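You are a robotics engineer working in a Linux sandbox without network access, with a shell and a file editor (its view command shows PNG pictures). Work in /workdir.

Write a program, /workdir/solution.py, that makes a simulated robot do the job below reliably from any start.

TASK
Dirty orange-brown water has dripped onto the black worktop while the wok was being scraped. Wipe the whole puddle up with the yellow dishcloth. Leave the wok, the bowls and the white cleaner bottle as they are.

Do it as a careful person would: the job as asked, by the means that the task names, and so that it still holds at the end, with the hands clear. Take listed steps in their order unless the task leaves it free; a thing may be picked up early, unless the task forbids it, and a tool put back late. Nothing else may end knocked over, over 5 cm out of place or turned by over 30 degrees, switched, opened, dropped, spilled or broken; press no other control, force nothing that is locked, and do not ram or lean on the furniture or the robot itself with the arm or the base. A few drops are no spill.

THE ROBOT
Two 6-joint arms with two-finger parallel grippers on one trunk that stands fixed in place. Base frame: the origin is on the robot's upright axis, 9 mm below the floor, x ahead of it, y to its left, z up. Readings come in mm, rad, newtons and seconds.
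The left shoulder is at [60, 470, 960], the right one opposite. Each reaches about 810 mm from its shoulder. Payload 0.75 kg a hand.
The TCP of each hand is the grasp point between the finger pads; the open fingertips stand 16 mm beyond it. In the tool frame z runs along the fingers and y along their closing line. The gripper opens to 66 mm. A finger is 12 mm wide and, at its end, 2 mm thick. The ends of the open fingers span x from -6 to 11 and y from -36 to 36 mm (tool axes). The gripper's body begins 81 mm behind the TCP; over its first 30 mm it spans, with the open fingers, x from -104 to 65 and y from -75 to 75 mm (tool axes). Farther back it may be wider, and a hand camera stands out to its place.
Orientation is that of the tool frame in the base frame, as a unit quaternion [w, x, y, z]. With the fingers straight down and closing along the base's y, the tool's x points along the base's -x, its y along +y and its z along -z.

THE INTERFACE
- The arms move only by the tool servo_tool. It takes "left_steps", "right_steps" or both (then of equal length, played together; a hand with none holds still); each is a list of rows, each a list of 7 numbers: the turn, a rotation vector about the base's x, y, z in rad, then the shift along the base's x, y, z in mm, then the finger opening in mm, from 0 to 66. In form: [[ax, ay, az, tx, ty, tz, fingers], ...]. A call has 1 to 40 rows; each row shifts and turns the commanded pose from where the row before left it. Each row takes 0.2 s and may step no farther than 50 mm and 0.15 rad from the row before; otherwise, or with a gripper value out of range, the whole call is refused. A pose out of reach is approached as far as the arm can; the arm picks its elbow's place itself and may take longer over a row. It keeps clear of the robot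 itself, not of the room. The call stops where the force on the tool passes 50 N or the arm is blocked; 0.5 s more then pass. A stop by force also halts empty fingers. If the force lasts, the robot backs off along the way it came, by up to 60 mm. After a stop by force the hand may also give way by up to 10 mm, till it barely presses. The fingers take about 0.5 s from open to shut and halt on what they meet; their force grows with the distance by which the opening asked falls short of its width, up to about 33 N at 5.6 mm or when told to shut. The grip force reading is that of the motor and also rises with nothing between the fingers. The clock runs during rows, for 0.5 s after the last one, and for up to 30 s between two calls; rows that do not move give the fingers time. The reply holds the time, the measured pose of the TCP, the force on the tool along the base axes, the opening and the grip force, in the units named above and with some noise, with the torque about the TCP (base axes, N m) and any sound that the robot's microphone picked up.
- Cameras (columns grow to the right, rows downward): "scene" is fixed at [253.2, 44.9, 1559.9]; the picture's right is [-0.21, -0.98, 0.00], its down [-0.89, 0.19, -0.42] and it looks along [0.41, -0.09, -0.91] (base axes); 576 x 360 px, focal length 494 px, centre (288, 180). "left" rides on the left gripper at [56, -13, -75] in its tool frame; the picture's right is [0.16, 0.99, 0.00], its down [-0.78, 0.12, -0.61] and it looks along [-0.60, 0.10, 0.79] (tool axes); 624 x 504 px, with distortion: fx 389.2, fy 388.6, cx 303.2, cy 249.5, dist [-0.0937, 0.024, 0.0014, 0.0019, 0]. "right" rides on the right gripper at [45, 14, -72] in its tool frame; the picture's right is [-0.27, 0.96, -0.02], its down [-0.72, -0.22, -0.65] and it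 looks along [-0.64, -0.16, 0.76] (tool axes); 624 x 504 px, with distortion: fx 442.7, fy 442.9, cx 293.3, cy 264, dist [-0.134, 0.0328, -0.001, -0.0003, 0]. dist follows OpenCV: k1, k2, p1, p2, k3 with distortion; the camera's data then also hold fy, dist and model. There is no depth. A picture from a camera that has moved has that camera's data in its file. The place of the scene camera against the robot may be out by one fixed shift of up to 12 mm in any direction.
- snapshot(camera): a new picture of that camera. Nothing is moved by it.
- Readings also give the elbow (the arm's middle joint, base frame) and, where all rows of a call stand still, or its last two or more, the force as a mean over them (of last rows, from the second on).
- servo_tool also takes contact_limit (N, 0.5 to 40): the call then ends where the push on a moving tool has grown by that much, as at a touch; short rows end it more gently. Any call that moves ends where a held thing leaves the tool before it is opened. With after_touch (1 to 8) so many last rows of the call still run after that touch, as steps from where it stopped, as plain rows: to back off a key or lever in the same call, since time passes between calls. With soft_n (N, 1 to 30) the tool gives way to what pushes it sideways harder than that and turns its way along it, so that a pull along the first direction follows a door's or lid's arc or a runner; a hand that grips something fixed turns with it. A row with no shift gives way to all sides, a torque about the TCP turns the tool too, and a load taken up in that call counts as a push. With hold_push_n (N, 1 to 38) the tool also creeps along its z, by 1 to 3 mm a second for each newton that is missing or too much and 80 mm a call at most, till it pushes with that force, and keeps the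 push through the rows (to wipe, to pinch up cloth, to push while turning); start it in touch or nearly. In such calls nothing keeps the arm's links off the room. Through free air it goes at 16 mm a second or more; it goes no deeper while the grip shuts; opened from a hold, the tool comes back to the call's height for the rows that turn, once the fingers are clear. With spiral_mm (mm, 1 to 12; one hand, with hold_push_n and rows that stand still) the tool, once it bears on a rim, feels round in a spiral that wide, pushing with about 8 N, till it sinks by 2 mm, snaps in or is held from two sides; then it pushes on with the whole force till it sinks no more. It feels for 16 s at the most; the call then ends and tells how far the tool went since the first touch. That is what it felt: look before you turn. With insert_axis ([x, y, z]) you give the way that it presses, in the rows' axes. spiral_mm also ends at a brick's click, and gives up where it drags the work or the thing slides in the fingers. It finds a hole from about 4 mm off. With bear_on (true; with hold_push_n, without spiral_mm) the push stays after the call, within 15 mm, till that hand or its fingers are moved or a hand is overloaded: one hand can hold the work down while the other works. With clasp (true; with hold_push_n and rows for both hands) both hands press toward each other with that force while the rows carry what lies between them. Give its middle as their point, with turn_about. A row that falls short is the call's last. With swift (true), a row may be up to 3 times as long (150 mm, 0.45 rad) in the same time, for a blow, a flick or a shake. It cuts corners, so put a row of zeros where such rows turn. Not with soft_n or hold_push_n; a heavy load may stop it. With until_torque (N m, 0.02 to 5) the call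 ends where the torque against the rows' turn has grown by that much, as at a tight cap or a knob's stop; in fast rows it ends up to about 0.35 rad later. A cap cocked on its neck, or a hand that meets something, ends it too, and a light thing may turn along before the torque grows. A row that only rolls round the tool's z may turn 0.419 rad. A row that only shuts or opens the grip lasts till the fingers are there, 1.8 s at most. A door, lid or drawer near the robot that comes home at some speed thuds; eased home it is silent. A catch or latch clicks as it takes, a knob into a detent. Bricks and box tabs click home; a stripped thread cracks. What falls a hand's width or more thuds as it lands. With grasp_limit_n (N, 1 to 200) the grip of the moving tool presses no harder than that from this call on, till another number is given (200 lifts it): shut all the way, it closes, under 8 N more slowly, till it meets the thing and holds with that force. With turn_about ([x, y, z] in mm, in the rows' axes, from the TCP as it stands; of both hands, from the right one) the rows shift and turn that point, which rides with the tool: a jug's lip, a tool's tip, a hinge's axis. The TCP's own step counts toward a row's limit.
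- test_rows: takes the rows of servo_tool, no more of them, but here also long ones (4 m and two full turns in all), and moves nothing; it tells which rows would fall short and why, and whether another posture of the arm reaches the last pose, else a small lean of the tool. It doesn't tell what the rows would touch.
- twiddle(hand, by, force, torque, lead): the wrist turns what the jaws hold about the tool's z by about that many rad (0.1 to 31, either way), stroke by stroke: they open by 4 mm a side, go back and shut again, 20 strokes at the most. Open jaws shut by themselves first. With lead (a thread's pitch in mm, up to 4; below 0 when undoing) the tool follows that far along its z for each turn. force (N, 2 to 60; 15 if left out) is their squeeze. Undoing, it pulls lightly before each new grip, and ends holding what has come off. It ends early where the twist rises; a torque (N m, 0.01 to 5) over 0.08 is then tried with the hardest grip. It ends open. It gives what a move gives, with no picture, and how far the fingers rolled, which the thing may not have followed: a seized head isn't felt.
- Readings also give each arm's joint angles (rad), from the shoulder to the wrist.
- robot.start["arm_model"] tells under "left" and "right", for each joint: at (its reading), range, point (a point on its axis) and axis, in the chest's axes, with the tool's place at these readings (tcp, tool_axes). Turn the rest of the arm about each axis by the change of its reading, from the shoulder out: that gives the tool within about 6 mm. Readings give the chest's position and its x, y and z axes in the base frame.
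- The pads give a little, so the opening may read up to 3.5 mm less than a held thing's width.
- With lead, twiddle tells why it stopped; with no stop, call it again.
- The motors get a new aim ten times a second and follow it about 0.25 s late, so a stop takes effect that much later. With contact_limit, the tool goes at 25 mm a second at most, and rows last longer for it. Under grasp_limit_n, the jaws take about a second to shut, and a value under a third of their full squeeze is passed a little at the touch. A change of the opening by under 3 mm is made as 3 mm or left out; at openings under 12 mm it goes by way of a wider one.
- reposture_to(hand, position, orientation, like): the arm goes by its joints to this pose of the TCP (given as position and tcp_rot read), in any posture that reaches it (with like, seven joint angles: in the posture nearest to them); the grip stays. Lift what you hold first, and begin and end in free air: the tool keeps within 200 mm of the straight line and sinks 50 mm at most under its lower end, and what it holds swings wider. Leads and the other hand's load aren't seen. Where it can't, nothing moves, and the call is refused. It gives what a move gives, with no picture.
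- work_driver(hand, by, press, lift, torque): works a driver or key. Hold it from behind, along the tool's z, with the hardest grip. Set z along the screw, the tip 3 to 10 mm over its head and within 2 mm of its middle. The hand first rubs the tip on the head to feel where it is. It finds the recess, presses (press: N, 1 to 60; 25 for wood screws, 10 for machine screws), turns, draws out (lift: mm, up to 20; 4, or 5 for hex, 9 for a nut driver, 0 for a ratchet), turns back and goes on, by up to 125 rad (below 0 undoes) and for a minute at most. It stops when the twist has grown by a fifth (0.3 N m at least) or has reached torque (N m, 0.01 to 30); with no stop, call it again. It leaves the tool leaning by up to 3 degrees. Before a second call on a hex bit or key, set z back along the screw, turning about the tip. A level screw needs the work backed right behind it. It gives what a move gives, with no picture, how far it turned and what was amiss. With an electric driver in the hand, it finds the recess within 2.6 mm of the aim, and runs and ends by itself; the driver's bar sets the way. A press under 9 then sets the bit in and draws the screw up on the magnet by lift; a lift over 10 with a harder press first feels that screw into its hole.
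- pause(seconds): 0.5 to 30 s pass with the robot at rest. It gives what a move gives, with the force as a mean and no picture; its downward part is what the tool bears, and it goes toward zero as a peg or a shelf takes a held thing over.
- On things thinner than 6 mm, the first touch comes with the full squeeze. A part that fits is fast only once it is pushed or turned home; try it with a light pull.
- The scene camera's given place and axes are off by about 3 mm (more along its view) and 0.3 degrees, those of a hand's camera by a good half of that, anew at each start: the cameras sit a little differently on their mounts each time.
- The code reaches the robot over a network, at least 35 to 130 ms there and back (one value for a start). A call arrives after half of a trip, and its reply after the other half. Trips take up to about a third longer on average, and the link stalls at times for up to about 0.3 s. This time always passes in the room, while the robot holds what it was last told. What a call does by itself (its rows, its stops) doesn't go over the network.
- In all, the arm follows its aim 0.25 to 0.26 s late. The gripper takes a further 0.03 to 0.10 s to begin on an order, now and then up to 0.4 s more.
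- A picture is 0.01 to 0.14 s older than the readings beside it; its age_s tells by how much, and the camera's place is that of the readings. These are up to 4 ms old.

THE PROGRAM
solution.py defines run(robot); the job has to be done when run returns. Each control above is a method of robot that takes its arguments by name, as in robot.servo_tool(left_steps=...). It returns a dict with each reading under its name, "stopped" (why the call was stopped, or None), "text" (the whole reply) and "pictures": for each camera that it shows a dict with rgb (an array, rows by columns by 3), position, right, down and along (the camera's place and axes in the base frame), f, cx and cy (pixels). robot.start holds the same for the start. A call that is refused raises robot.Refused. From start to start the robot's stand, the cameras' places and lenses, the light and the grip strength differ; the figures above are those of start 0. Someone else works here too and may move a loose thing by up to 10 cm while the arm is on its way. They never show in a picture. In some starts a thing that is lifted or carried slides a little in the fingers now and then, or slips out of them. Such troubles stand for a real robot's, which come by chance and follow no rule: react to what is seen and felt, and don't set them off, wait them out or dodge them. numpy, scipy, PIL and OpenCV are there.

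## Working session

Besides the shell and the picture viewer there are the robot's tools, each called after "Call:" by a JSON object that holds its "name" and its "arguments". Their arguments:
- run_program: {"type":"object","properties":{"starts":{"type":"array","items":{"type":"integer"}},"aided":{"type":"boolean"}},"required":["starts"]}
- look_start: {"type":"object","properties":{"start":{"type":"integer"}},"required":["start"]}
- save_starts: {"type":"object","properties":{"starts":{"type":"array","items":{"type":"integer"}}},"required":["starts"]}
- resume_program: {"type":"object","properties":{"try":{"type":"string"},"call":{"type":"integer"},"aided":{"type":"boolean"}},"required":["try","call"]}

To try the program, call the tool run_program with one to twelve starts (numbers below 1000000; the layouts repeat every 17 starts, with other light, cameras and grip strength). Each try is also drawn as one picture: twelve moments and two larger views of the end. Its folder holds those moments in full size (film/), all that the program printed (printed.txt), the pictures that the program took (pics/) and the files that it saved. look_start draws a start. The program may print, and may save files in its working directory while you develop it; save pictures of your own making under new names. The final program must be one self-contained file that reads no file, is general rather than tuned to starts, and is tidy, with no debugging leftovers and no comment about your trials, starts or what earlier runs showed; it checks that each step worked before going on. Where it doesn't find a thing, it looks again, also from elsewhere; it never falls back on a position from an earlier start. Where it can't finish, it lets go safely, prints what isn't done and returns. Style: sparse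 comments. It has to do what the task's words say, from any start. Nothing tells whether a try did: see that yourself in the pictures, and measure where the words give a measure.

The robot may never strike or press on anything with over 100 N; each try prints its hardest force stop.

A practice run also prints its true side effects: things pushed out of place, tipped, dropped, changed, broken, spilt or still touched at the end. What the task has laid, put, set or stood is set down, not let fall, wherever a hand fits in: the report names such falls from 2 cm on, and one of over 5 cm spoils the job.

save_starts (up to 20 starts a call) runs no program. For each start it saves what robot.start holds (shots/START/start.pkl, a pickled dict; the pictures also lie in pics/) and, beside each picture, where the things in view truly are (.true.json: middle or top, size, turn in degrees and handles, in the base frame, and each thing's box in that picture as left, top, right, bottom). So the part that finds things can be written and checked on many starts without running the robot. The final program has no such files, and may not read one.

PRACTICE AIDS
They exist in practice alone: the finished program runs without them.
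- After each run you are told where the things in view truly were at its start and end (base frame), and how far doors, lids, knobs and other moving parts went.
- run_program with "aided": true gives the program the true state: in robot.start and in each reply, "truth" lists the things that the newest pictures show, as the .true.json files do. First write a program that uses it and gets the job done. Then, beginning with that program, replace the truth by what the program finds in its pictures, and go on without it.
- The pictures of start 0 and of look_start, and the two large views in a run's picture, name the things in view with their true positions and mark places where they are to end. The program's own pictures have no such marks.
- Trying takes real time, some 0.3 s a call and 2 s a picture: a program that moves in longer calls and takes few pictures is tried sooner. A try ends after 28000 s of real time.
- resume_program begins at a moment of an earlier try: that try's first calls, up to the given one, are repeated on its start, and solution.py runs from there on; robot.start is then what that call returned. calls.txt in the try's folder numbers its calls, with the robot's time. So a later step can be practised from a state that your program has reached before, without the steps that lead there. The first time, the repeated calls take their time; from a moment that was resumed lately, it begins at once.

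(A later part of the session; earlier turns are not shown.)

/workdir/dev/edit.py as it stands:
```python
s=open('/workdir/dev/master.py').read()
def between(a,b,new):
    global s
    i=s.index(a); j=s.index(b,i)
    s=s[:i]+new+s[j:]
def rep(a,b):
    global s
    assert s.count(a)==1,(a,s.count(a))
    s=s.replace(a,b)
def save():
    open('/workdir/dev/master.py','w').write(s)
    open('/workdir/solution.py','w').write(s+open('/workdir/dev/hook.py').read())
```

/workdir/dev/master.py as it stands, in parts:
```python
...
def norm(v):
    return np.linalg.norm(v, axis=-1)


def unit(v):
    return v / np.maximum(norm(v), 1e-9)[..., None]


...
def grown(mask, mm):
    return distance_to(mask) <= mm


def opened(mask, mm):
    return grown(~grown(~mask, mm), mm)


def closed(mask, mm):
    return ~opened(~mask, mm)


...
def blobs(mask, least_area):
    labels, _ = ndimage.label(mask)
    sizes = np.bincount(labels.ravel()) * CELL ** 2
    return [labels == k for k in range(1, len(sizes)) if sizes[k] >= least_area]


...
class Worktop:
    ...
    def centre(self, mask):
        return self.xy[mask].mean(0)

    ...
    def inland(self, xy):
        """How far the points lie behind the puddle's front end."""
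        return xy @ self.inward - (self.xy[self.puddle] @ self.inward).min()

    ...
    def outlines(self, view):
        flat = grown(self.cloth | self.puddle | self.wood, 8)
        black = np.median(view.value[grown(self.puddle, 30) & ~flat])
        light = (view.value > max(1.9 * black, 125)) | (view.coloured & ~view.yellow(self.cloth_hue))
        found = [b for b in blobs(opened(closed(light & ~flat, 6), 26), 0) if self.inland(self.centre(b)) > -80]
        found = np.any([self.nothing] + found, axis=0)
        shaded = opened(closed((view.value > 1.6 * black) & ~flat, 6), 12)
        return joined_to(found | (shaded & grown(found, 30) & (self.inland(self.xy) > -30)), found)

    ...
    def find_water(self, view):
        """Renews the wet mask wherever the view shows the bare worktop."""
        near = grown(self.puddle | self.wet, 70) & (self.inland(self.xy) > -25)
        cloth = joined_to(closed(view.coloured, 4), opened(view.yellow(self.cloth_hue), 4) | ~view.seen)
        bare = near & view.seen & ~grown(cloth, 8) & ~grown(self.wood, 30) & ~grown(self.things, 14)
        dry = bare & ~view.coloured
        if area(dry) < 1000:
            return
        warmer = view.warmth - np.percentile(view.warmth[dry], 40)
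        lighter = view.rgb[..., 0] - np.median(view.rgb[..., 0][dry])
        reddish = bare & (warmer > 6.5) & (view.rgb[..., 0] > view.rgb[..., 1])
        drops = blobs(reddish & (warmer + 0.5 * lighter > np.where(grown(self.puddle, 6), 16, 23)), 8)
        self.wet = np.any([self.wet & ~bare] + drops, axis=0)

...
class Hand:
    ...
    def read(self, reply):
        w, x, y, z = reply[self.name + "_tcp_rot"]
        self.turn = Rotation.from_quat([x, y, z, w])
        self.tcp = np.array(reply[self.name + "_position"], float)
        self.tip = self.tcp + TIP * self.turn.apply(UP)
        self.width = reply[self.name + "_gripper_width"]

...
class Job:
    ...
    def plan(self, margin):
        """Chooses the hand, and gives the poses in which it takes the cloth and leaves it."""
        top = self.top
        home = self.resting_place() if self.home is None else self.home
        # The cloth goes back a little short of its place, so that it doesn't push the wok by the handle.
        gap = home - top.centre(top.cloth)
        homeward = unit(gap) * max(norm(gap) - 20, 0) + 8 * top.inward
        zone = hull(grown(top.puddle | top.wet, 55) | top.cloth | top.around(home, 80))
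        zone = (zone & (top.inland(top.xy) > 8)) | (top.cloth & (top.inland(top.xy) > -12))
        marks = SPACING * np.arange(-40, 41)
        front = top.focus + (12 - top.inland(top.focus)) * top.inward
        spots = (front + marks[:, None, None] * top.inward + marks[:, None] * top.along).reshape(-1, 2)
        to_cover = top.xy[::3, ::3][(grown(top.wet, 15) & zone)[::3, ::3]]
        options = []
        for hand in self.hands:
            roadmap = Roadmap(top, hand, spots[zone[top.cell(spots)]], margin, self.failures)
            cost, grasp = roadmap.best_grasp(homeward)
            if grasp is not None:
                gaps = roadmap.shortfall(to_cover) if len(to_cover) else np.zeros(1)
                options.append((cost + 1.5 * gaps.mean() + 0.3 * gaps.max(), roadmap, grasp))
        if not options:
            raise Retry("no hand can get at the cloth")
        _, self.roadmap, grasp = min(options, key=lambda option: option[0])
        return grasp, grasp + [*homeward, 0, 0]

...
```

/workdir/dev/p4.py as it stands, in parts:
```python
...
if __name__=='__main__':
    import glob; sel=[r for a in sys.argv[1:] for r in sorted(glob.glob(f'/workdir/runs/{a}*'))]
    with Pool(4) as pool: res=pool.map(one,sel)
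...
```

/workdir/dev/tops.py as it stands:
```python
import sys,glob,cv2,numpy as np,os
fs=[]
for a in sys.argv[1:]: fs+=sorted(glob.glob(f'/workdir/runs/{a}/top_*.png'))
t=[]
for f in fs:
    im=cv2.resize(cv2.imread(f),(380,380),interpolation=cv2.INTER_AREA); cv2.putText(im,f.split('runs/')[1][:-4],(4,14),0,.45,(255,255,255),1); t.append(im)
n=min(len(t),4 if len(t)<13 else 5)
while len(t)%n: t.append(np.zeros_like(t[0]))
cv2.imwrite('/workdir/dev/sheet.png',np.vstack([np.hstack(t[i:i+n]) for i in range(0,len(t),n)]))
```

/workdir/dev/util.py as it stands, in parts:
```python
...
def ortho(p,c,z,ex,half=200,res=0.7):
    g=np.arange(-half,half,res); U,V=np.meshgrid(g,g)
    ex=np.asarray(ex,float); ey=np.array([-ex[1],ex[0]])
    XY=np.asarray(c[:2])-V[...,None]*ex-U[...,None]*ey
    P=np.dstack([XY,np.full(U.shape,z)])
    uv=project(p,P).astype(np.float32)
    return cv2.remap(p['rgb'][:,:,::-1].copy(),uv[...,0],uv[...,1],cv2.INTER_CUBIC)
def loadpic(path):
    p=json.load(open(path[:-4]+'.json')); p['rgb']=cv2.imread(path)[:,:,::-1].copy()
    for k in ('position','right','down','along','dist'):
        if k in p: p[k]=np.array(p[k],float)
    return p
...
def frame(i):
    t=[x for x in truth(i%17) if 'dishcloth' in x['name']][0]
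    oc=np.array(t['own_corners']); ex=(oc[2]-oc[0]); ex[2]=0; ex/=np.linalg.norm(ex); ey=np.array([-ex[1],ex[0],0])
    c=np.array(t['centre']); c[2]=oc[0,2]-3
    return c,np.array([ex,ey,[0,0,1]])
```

```bash
cd /workdir && python3 dev/wok.py 021 && cp dev/sheet.png dev/a.png && (cd dev && python3 speck.py 021 | cut -c1-120 && cp sheet.png b.png) && python3 dev/tops.py 021_start116 && for k in 116 127 128; do echo == $k; grep -v "travel\|let_go\|rub/" runs/021_start$k/log.txt | grep -v "w 5[0-9]\.\|w 6[0-9]\." | cut -c1-150; done
```

```text
021_start26   in: s   7.6 w   4.1 l   7.1 hue 292 | out: s  10.1 w   5.3 l   9.5 hue 308 | sd w 2.2 s 4.2
021_start33 no view
021_start108  in: s  10.5 w   5.4 l  10.3 hue 314 | out: s  12.6 w   4.8 l  15.8 hue 310 | sd w 1.9 s 3.7
021_start116 no view
021_start118  in: s -99.0 w   4.5 l -47.6 hue   0 | out: s   5.8 w   4.1 l   3.5 hue 283 | sd w 1.9 s 3.3
021_start119  in: s   3.5 w   4.5 l  -2.0 hue 273 | out: s   7.8 w   4.5 l   6.5 hue 278 | sd w 2.0 s 3.6
021_start124  in: s  -1.6 w   4.0 l -11.3 hue 281 | out: s  13.3 w   4.8 l  17.1 hue 301 | sd w 1.9 s 4.1
021_start125  in: s   7.1 w   4.0 l   6.1 hue 278 | out: s  12.6 w   4.5 l  16.1 hue 284 | sd w 2.0 s 3.7
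021_start126  in: s   6.8 w   4.4 l   4.8 hue 281 | out: s  12.7 w   5.2 l  14.9 hue 304 | sd w 2.0 s 3.9
021_start127  in: s   7.6 w   4.1 l   7.0 hue 244 | out: s  13.5 w   4.3 l  18.3 hue 235 | sd w 2.2 s 4.4
021_start128  in: s  12.2 w   5.9 l  12.5 hue 291 | out: s  14.2 w   4.5 l  19.5 hue 239 | sd w 2.3 s 4.2
021_start131  in: s -99.0 w   0.9 l -47.3 hue   0 | out: s  12.2 w   4.8 l  14.9 hue  12 | sd w 1.8 s 3.8
== 116
discover 0.0 cloth 18128.0 puddle 0.0
discover 0.0 cloth 18180.0 puddle 0.0
discover 0.0 cloth 18180.0 puddle 0.0
fix [ 1.8  1.6 -4.3]
discover 0.9022222280502319 cloth 24364.0 puddle 6432.0
fix [ 0.2  2.3 -0.2]
discover 0.9777777791023254 cloth 23744.0 puddle 6360.0
plan left [436. -40.] [-10.  43.] inward -2.0
  28.6 take_cloth/use_cloth l n= 3 tip [433. -42. 764.] err [-0. -3. 11.] rot [-1. -1. -1.] F [-7. 12. 10.] w 3.7 ht [-12.  44.]  
  31.8 slide/wipe           l n=12 tip [427.  34. 762.] err [-1.  3.  4.] rot [ 0. -0. -0.] F [-10.  13.   7.] w 3.0 ht [-11.  29.]  
  33.2 bear_down/wipe       l n= 4 tip [429.  31. 761.] err [1. 1. 2.] rot [-0. -1. -1.] F [-8. 13. 11.] w 3.0 ht [-12.  30.]  
  34.6 bear_down/wipe       l n= 4 tip [430.  31. 761.] err [ 1.  1. 11.] rot [-0. -1. -1.] F [-5.  8. 10.] w 3.0 ht [-11.  30.]  
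water 2776.0 cloth 24140.0 [479.  42.] home [488. -33.]
plan left [439.  40.] [-58.  15.] inward -2.0
  90.3 take_cloth/use_cloth l n= 3 tip [440.  39. 754.] err [ 1. -4. 11.] rot [-1.  0.  0.] F [-2.  2. 10.] w 8.8 ht [-62.  16.]  
  92.8 slide/wipe           l n= 8 tip [441.  28. 757.] err [ 2. -2.  8.] rot [-1.  1. -0.] F [ 1. -1.  9.] w 8.2 ht [-60.  30.]  
  94.2 bear_down/wipe       l n= 4 tip [441.  27. 756.] err [ 3. -3.  8.] rot [-1.  0. -0.] F [ 1. -0. 10.] w 8.2 ht [-61.  30.]  
 129.1 slide/use_cloth      l n= 6 tip [438.  21. 756.] err [0. 1. 6.] rot [-1.  1. -0.] F [-10.  13.   8.] w 4.4 ht [-48.  29.]  
water 0.0 cloth 22736.0 [479.  45.] home [488. -33.]
plan left [449.  60.] [-34.  15.] inward -2.0
 151.8 take_cloth/use_cloth l n= 3 tip [452.  56. 753.] err [ 3. -1.  9.] rot [-1. -0. -0.] F [-2.  2.  9.] w 6.9 ht [-37.  16.]  
 155.0 slide/use_cloth      l n=13 tip [452.  10. 761.] err [ 4.  1. 12.] rot [-1. -1. -0.] F [-8. 12. 14.] w 6.5 ht [-23.  44.]  
water 0.0 cloth 20700.0 [473.  29.] home [488. -33.]
plan left [449.  50.] [-34.  22.] inward -2.0
 178.0 take_cloth/use_cloth l n= 3 tip [453.  47. 754.] err [ 4. -4.  9.] rot [-1. -1. -0.] F [-1.  1. 10.] w 4.8 ht [-37.  23.]  
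 180.5 slide/use_cloth      l n= 9 tip [451.  20. 757.] err [2. 0. 7.] rot [-1.  0. -0.] F [-8. 12. 12.] w 4.8 ht [-35.  36.]  
water 0.0 cloth 19920.0 [472.  22.] home [488. -33.]
== 127
discover 1.0 cloth 22520.0 puddle 6184.0
discover 1.0 cloth 22796.0 puddle 6156.0
plan right [ 413. -130.] [14. 36.] inward -0.0
  17.4 take_cloth/use_cloth r n= 3 tip [ 417. -130.  759.] err [ 3. -1. 11.] rot [ 1. -1.  0.] F [-3. -3. 11.] w 4.2 ht [15. 37.]  
  20.6 slide/wipe           r n=12 tip [405. -62. 760.] err [ 1. -2.  8.] rot [ 1. -0.  1.] F [ -6. -12.  12.] w 4.2 ht [15. 44.]  
  22.0 bear_down/wipe       r n= 4 tip [405. -62. 760.] err [ 2. -2.  8.] rot [ 1. -0.  1.] F [-5. -9. 11.] w 4.2 ht [15. 44.]  
  57.4 slide/use_cloth      r n=15 tip [ 414. -129.  761.] err [1. 1. 7.] rot [ 1. -0.  0.] F [-4. -1.  7.] w 4.2 ht [15. 37.]  
water 144.0 cloth 22796.0 [ 461. -121.] home [ 461. -121.]
  59.7 slide/wipe           r n= 6 tip [ 414. -130.  760.] err [ 0. -0.  5.] rot [ 1. -0.  0.] F [-1.  1.  7.] w 4.2 ht [15. 37.]  
  61.1 bear_down/wipe       r n= 4 tip [ 416. -129.  758.] err [2. 1. 4.] rot [ 1. -1.  0.] F [-5. -3. 12.] w 4.2 ht [16. 37.]  
  84.5 slide/use_cloth      r n=10 tip [ 415. -128.  759.] err [1. 2. 6.] rot [ 1. -1.  0.] F [-4. -3. 11.] w 4.2 ht [16. 37.]  
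water 0.0 cloth 22796.0 [ 461. -121.] home [ 461. -121.]
water 0.0 cloth 21180.0 [ 456. -107.] home [ 461. -121.]
== 128
discover 1.0 cloth 24048.0 puddle 4296.0
discover 1.0 cloth 24044.0 puddle 5380.0
plan left [486. 375.] [47. 29.] inward 47.0
  15.7 take_cloth/use_cloth l n= 3 tip [487. 378. 763.] err [ 2.  0. 11.] rot [ 1. -0. -0.] F [-7.  4. 10.] w 5.3 ht [48. 30.]  
  19.5 slide/use_cloth      l n=16 tip [438. 436. 770.] err [ 4. -2. 12.] rot [ 1. -0. -1.] F [-2. -1. 10.] w 5.1 ht [71. 44.]  
water 5388.0 cloth 23568.0 [515. 431.] home [522. 421.]
plan left [471. 417.] [23. 43.] inward 47.0
  39.6 take_cloth/use_cloth l n= 3 tip [471. 419. 771.] err [ 1.  1. 12.] rot [ 0. -1.  0.] F [-5.  4. 11.] w 5.6 ht [24. 44.]  
  42.0 slide/wipe           l n= 8 tip [449. 435. 773.] err [-0. -2.  9.] rot [ 0. -1. -0.] F [2. 0. 5.] w 5.4 ht [23. 37.]  
  43.4 bear_down/wipe       l n= 4 tip [450. 436. 770.] err [ 1. -2.  5.] rot [ 0. -1. -0.] F [-5.  1. 13.] w 5.4 ht [23. 37.]  
  44.8 bear_down/wipe       l n= 4 tip [450. 436. 770.] err [ 1. -1. 11.] rot [ 0. -1. -0.] F [-1.  1.  6.] w 5.4 ht [23. 37.]  
  75.7 slide/use_cloth      l n=12 tip [466. 419. 775.] err [-4.  1. 12.] rot [0. 0. 0.] F [-8.  3.  8.] w 5.4 ht [24. 43.]  
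water 0.0 cloth 23568.0 [515. 431.] home [522. 421.]
water 0.0 cloth 16656.0 [488. 454.] home [522. 421.]
```

View /workdir/dev/a.png

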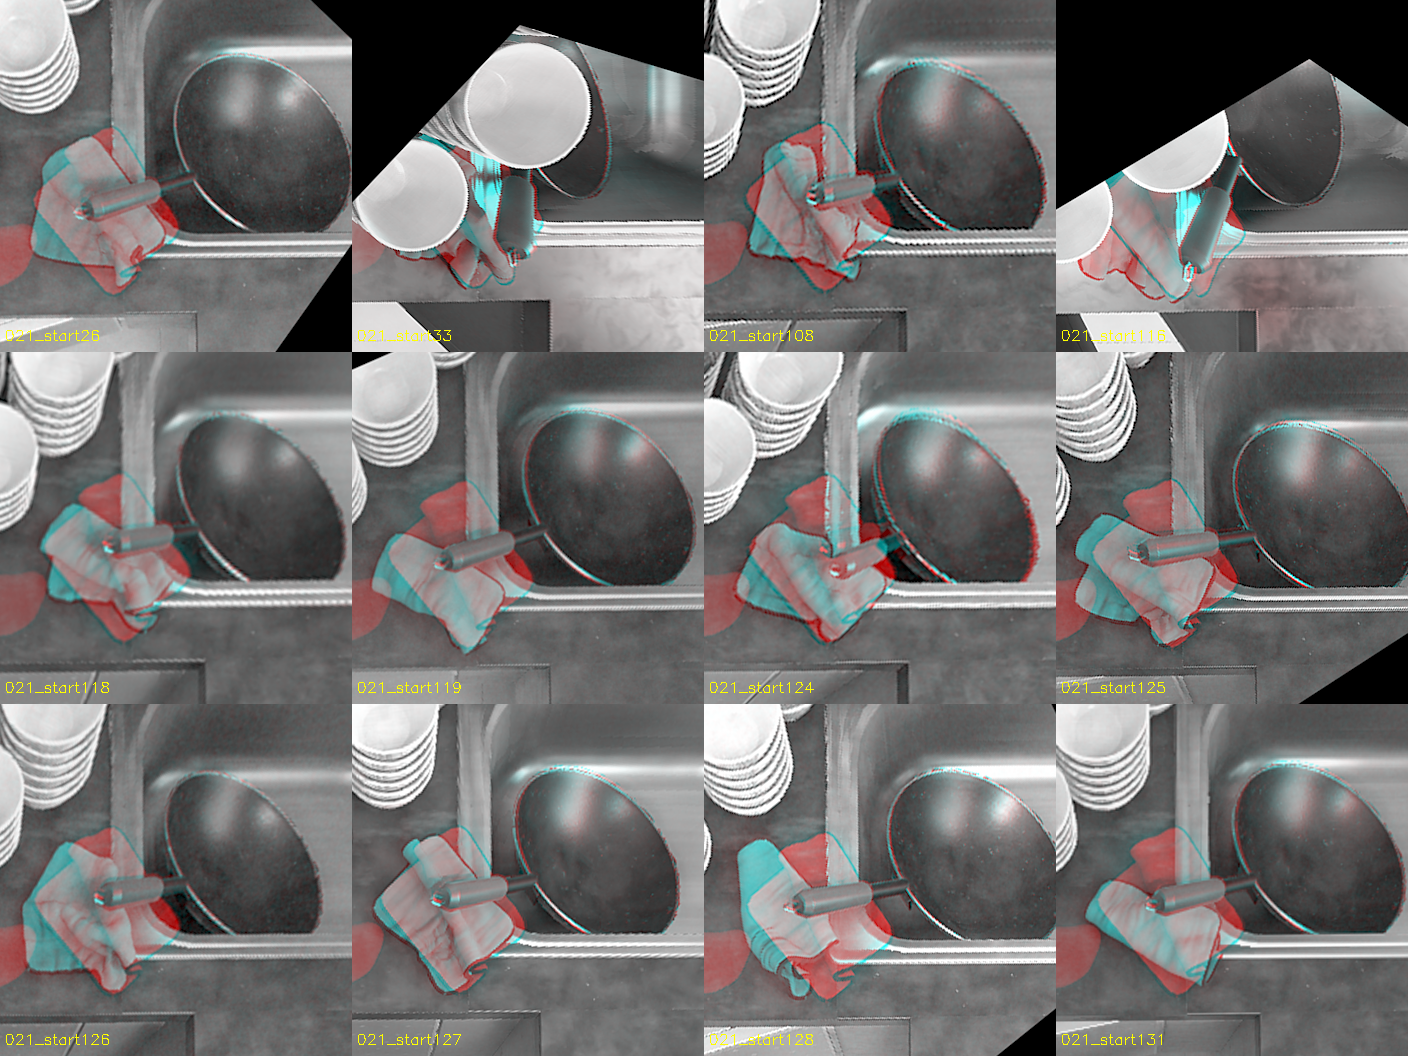

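View /workdir/dev/sheet.png

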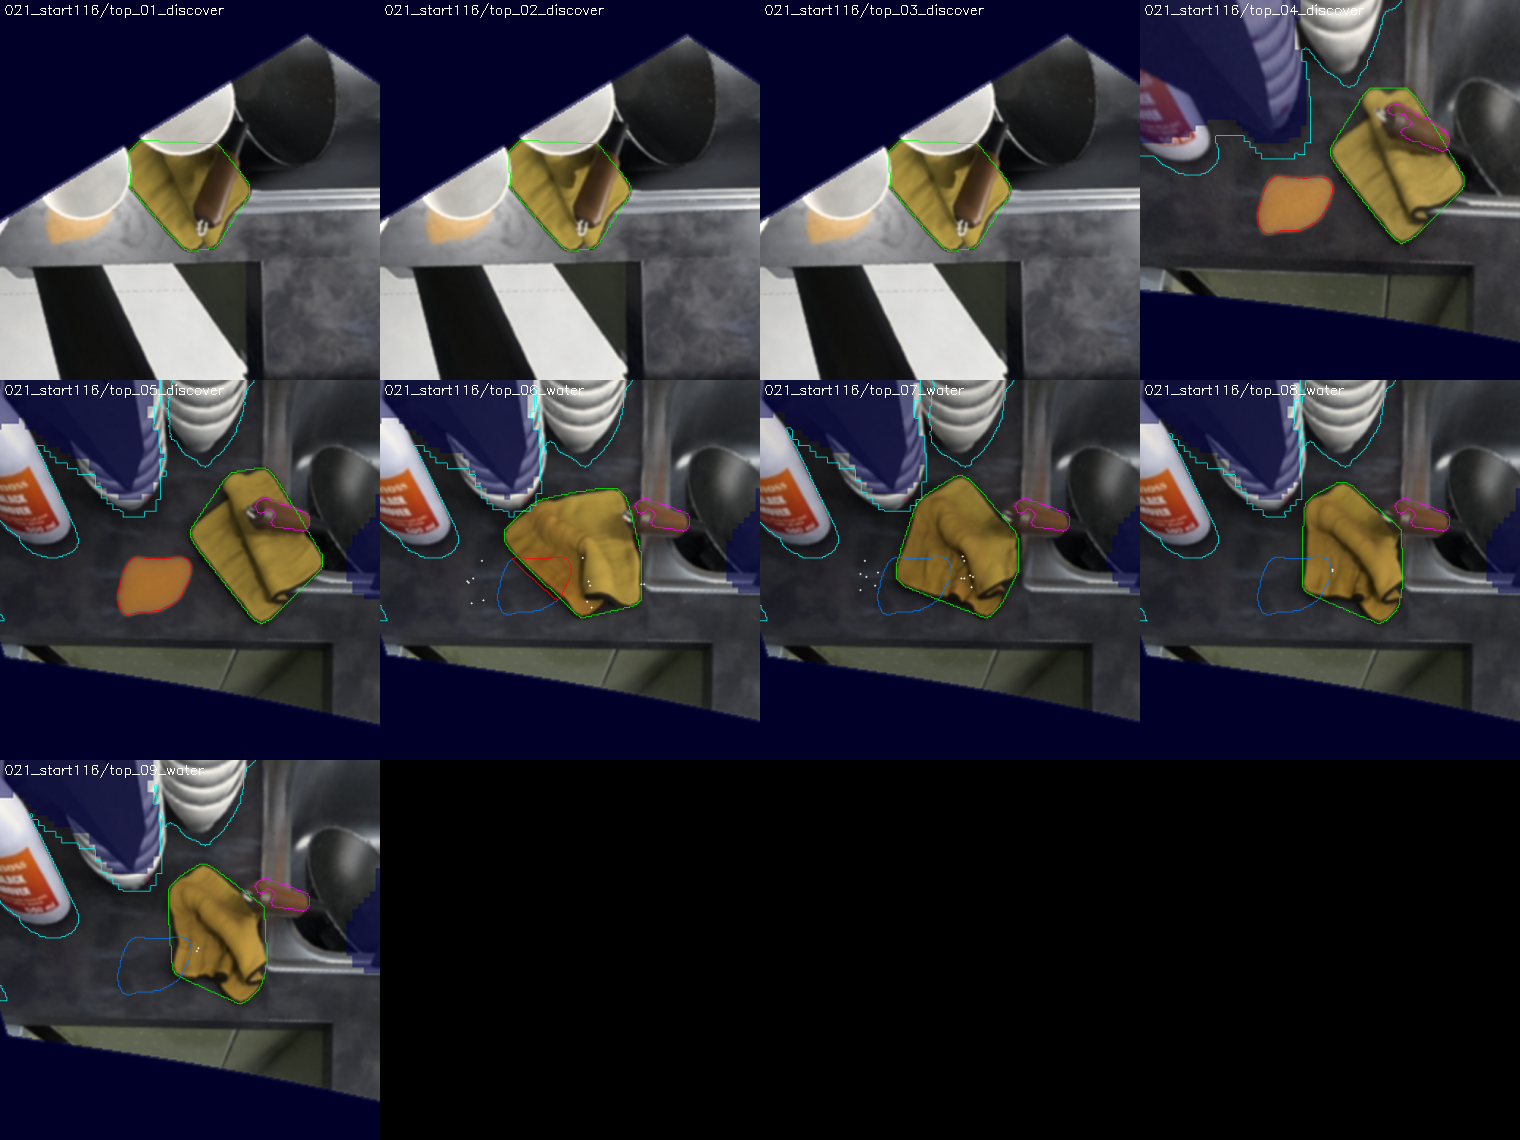

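```bash
cd /workdir && python3 dev/tops.py 021_start127 021_start128 021_start124; grep -v "travel\|let_go" runs/021_start124/log.txt | cut -c1-150
```

```text
discover 1.0 cloth 23708.0 puddle 6360.0
discover 1.0 cloth 23660.0 puddle 6340.0
plan right [ 484. -765.] [-13.  29.] inward -49.0
   7.8 take_cloth/use_cloth r n=17 tip [ 447. -756.  849.] err [1. 0. 4.] rot [ 0. -1.  0.] F [ 2. -4.  6.] w 60.0 ht [-12.  29.]  
  10.3 take_cloth/use_cloth r n= 9 tip [ 479. -759.  773.] err [-5.  5. -2.] rot [1. 0. 0.] F [-10.   8.   7.] w 60.0 ht [-11.  29.]  
  12.0 take_cloth/use_cloth r n= 6 tip [ 483. -763.  767.] err [-0.  2. 17.] rot [-1. -0.  0.] F [ 2. -1. -0.] w 60.0 ht [-13.  30.] stopped in row 6 
  13.4 bear_down/take_cloth r n= 4 tip [ 484. -762.  767.] err [1. 0. 0.] rot [-0. -1.  0.] F [-3.  1.  9.] w 60.0 ht [-13.  30.]  
  15.8 take_cloth/use_cloth r n= 3 tip [ 484. -764.  768.] err [ 1. -2. 12.] rot [-0. -1. -0.] F [-8.  6. 10.] w 7.6 ht [-13.  30.]  
  19.1 slide/wipe           r n=12 tip [ 520. -703.  767.] err [-3.  1.  6.] rot [ 0. -0. -0.] F [-13.   6.   9.] w 7.2 ht [-12.  29.]  
  20.4 bear_down/wipe       r n= 4 tip [ 521. -703.  767.] err [-3.  1.  6.] rot [ 0. -0. -0.] F [-12.   7.  11.] w 7.2 ht [-12.  29.]  
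  28.2 rub/wipe             r n=36 tip [ 670. -608.  763.] err [-4. -6.  7.] rot [-1. -1.  0.] F [-22.   2.   8.] w 7.2 ht [-25.  23.]  
  29.8 rub/wipe             r n= 5 tip [ 696. -622.  763.] err [ 3.  2. 11.] rot [-1. -1.  0.] F [16. -1.  8.] w 7.2 ht [-25.  37.]  
  35.4 rub/wipe             r n=25 tip [ 568. -733.  761.] err [4. 3. 8.] rot [-1.  0.  2.] F [-15.   5.  11.] w 7.2 ht [-83.  44.]  
  37.9 rub/wipe             r n=10 tip [ 533. -696.  760.] err [ 7. -6. 10.] rot [-3. -1.  1.] F [-2. -1. 12.] w 7.2 ht [-80.  18.]  
  38.9 rub/wipe             r n= 2 tip [ 524. -691.  760.] err [ 7. -7. 11.] rot [-2. -1.  1.] F [20. -9. 11.] w 7.2 ht [-81.  17.]  
  44.5 rub/wipe             r n=25 tip [ 651. -586.  762.] err [-3. -7. 12.] rot [-0. -1. -1.] F [-24.   2.   9.] w 6.8 ht [-26.  16.]  
  46.0 rub/wipe             r n= 5 tip [ 673. -598.  762.] err [-1.  4. 11.] rot [-0. -1. -0.] F [-22.   6.  10.] w 6.8 ht [-24.  23.]  
  51.4 rub/wipe             r n=24 tip [ 551. -711.  761.] err [ 6.  2. 10.] rot [-1. -2.  2.] F [-10.   4.  13.] w 6.8 ht [-57.  31.]  
  56.4 slide/use_cloth      r n=22 tip [ 483. -762.  766.] err [-1.  2.  5.] rot [ 0. -1.  0.] F [-12.  10.  17.] w 6.8 ht [-12.  30.]  
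water 0.0 cloth 23660.0 [ 530. -797.] home [ 530. -797.]
water 0.0 cloth 20188.0 [ 524. -770.] home [ 530. -797.]
```

View /workdir/dev/sheet.png

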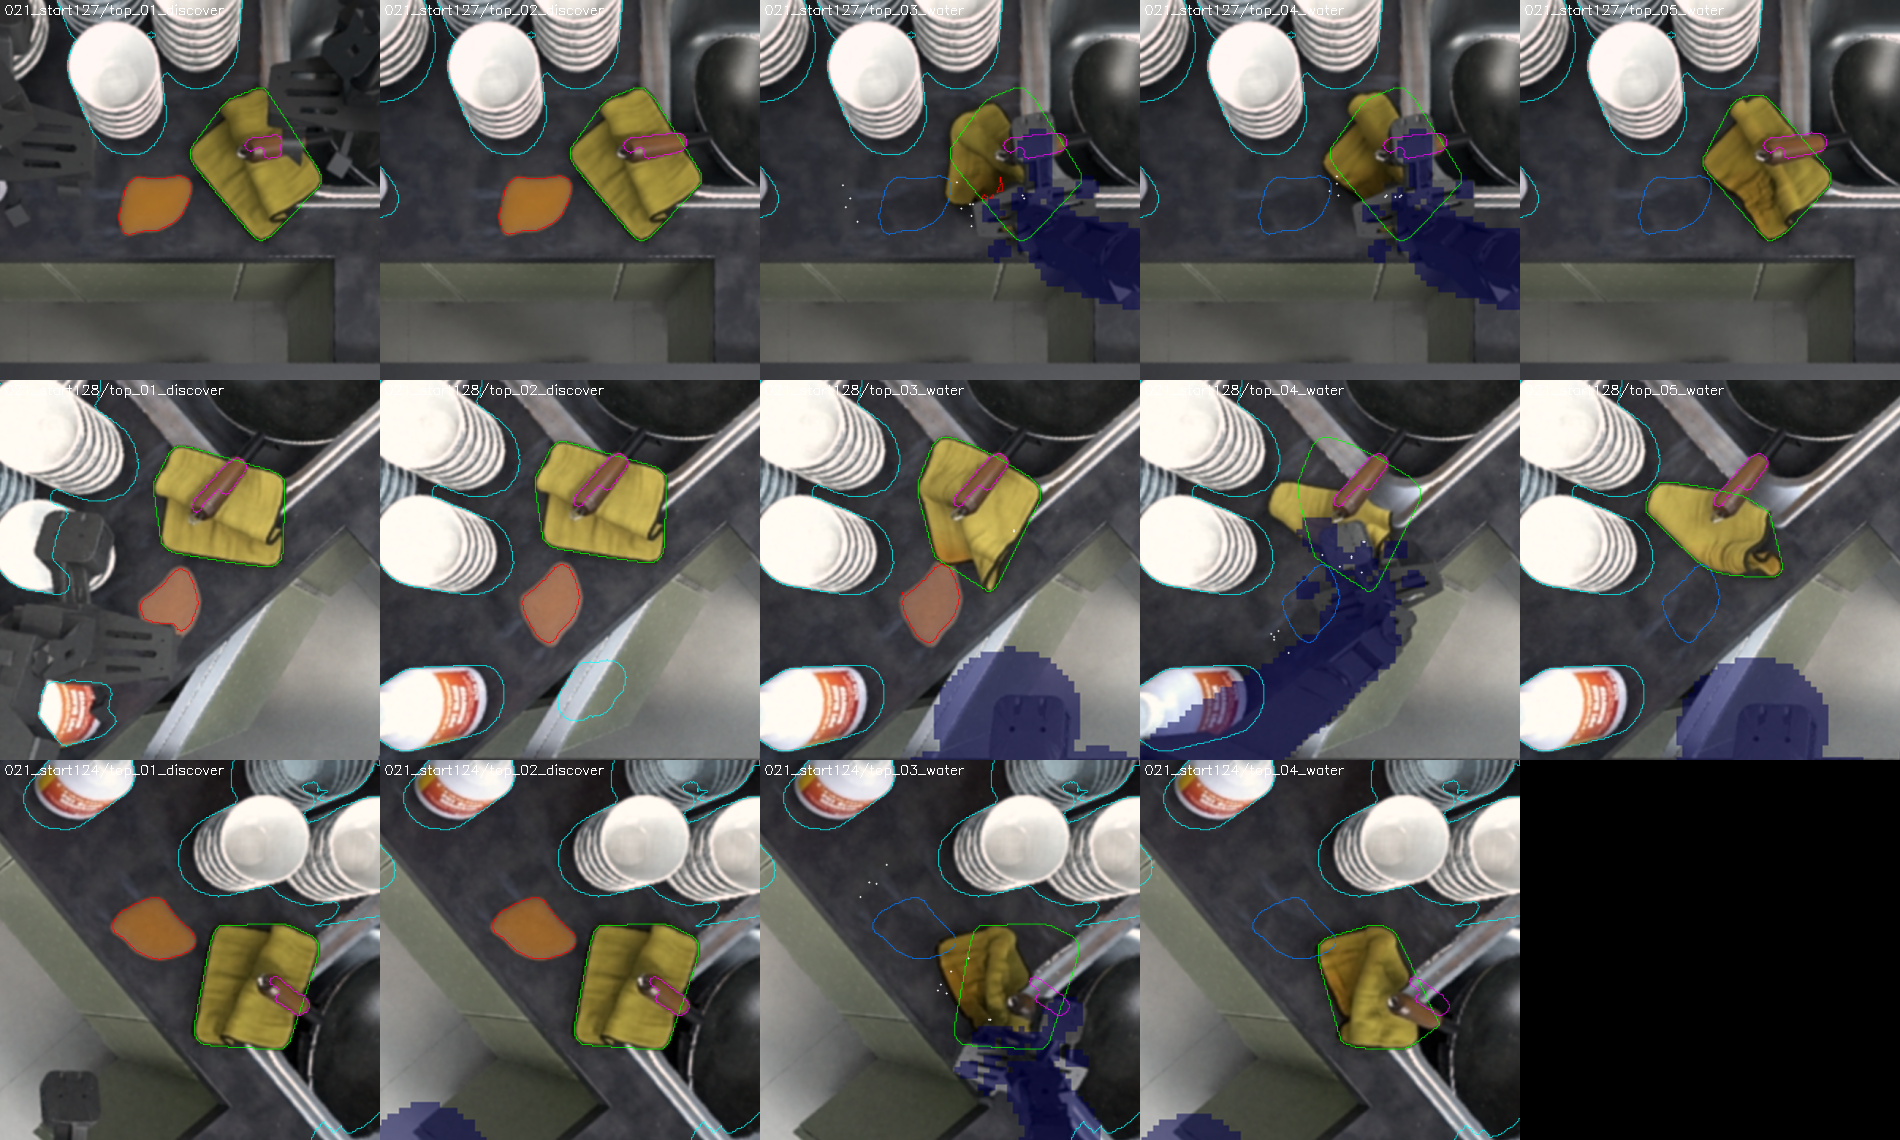

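```bash
cd /workdir && cat > dev/filmtop.py <<'E'
import sys,glob
sys.path.insert(0,'/workdir/dev')
from util import *
r='/workdir/runs/'+sys.argv[1]; k=int(r.split('start')[1]); c,R=frame(k)
p=loadpic(r+'/pics/000_scene.png'); t=[]
for f in sorted(glob.glob(r+'/film/*.png'))[2:10]:
    q=dict(p); q['rgb']=cv2.resize(cv2.imread(f)[:,:,::-1],p['rgb'].shape[1::-1],interpolation=cv2.INTER_AREA)
    im=(255*(ortho(q,c+R[1]*40,c[2],R[0][:2],half=200,res=1.)/255.)**.6).astype(np.uint8)[50:-50].copy()
    cv2.drawMarker(im,(240,150),(0,0,255)); cv2.putText(im,f.split('/')[-1],(4,14),0,.5,(0,0,255),1); t.append(im)
cv2.imwrite('/workdir/dev/sheet.png',np.vstack([np.hstack(t[:4]),np.hstack(t[4:])]))
E
python3 dev/filmtop.py 021_start124
```

```text
(no output)
```

View /workdir/dev/sheet.png

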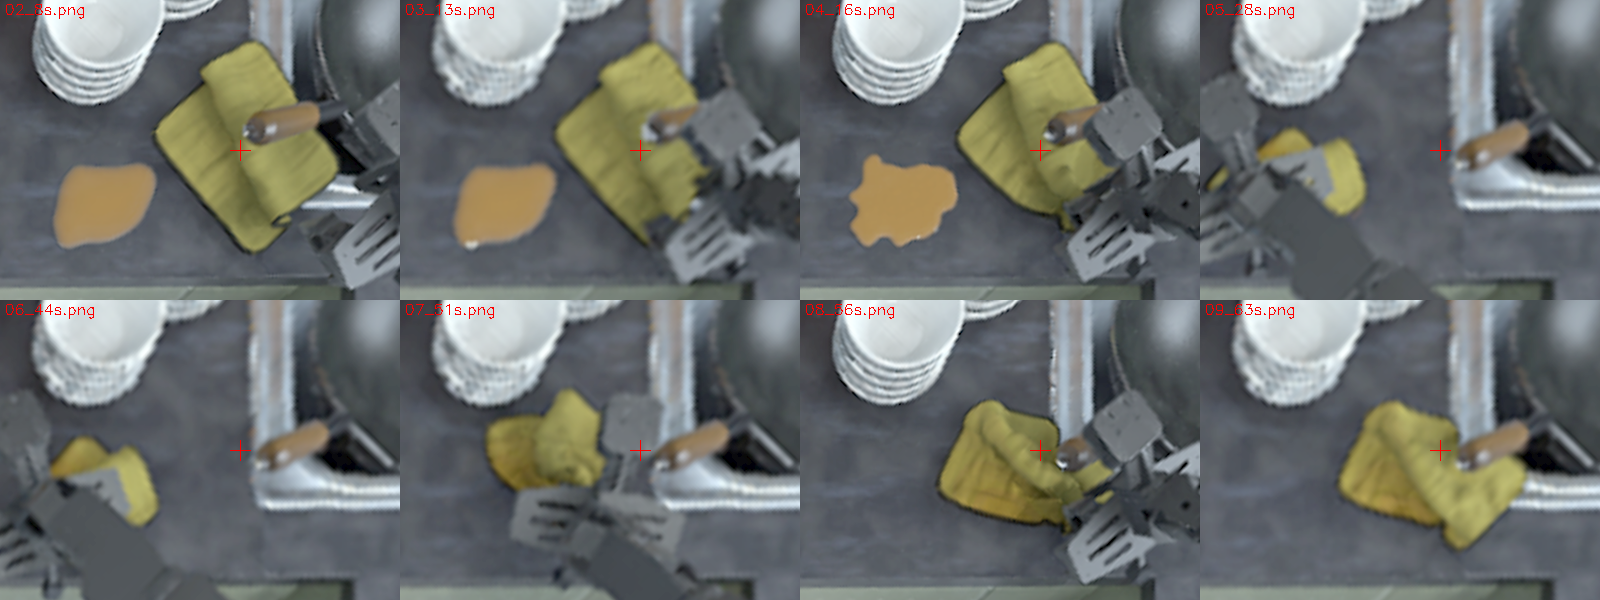

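```bash
cd /workdir/dev && python3 - <<'E'
from edit import *
rep('''        gap = home - top.centre(top.cloth)
        homeward = unit(gap) * max(norm(gap) - 20, 0) + 8 * top.inward
''','''        homeward = home - top.centre(top.cloth) + 8 * top.along + 8 * top.inward
''')
rep('''near = grown(self.puddle | self.wet, 70)''','''near = grown(self.puddle | self.wet, 35)''')
rep('''bare & (warmer > 6.5) & (view''','''bare & (warmer > 6.5) & (lighter > 5) & (view''')
rep('''        found = [b for b in blobs(opened(closed(light & ~flat, 6), 26), 0) if self.inland(self.centre(b)) > -80]
''','''        found = [b for b in blobs(opened(closed(light & ~flat, 6), 26), 0)
                 if self.inland(self.centre(b)) > -80 and self.inland(self.xy[b]).max() > -10]
''')
save()
E
python3 p4.py 021; python3 -m pyflakes master.py 2>&1 | head; awk 'length>120' master.py
```

```text
108 1 edge 2 r short 13 grasp (-46,-19,19,29) (-48,70,19,43)(-52,220,31,29)(-82,219,43,22)(-46,-9,19,36) gap 29 rose-pattern 0.2 1.1s
116 0  0.1 0.0s
118 1 edge 0 l short 15 grasp (-50,-13,-10,43) (-50,56,-10,36)(-51,226,37,29)(-81,226,37,22)(-50,-3,-10,43) gap 28 rose-pattern 0.2 0.9s
119 1 edge 1 r short 78 grasp (-51,-13,25,29) (-54,76,25,43)(-85,125,49,43)(-85,125,49,43)(-42,-3,25,43) gap 99 rose-pattern 0.2 0.4s
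124 1 edge 1 r short 13 grasp (-48,-33,25,22) (-60,56,13,29)(-52,226,13,29)(-82,225,25,15)(-48,-33,25,22) gap 62 pot cleaner  0.2 0.7s
125 1 edge 0 r short 12 grasp (-50,-5,8,36) (-60,64,8,36)(-60,224,44,29)(-90,224,32,29)(-50,4,8,43) gap 30 rose-pattern 0.2 1.1s
126 1 edge 1 l short 12 grasp (-49,0,-2,36) (-50,69,-2,36)(-53,229,45,36)(-83,229,21,36)(-49,9,-2,43) gap 30 pot cleaner  0.2 0.9s
127 1 edge -0 r short 12 grasp (-42,5,14,36) (-52,75,14,43)(-52,245,38,29)(-82,235,26,29)(-42,15,14,43) gap 32 rose-pattern 0.2 0.9s
128 1 edge 6 l short 13 grasp (-56,-14,6,29) (-43,57,6,43)(-57,206,42,43)(-88,213,42,43)(-47,-3,6,36) gap 48 rose-pattern 0.2 0.9s
131 1 edge 0 r short 13 grasp (-49,-20,20,29) (-49,59,20,43)(-51,199,44,43)(-81,199,32,43)(-39,-10,20,43) gap 41 rose-pattern 0.2 0.9s
26 1 edge 1 l short 13 grasp (-51,-9,19,29) (-52,70,19,43)(-54,220,43,43)(-84,220,31,43)(-41,0,19,43) gap 38 rose-pattern 0.2 0.9s
33 0  0.1 0.0s
python3.13: No module named pyflakes
```

```bash
cd /workdir && cp dev/master.py solution.py && python3 - <<'E'
import ast,re,collections
s=open('solution.py').read(); t=ast.parse(s)
words=collections.Counter(re.findall(r'[A-Za-z_]\w*',s))
print('once:',[n.name for n in ast.walk(t) if isinstance(n,(ast.FunctionDef,ast.ClassDef)) and words[n.name]<2],[w for w in words if w.isupper() and words[w]<2])
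for f in ast.walk(t):
    if isinstance(f,ast.FunctionDef):
        st={n.id for n in ast.walk(f) if isinstance(n,ast.Name) and isinstance(n.ctx,ast.Store)}|{a.arg for a in f.args.args}
        ld={n.id for n in ast.walk(f) if isinstance(n,ast.Name) and isinstance(n.ctx,ast.Load)}
        if st-ld-{'_','self'}: print(f.name,st-ld)
print([l.strip() for l in s.split('\n') if '#' in l]); print('open(' in s.replace('opened(',''), 'imwrite' in s)
E
```

```text
once: ['run'] ['ZY', 'DIST_L2', 'INTER_LINEAR', 'COLOR_RGB2HSV', 'TM_CCORR']
['WORKTOP_GUESS = 755.0  # for aiming only: the height to work at is felt at each grasp', 'CELL, SIZE = 2.0, 520  # top view: mm a cell, cells a side', 'YELLOW = 47.0  # hue in degrees', 'PRESS_SAG = 11.0  # how far the command lies below the fingertips after pressing', 'SPACING, SWING, LEAN = 10.0, np.radians(12), np.radians(7)  # steps between planned poses', '# Moving', '# Looking', '# Planning', "# The cloth goes back a little short of its place, so that it doesn't push the wok by the handle.", '# Working', "# The heading is kept, so that the cloth doesn't swing round the wok's handle as it comes out.", "# This hand can't cover the water: bring the cloth to where the other can take it."]
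False False
```

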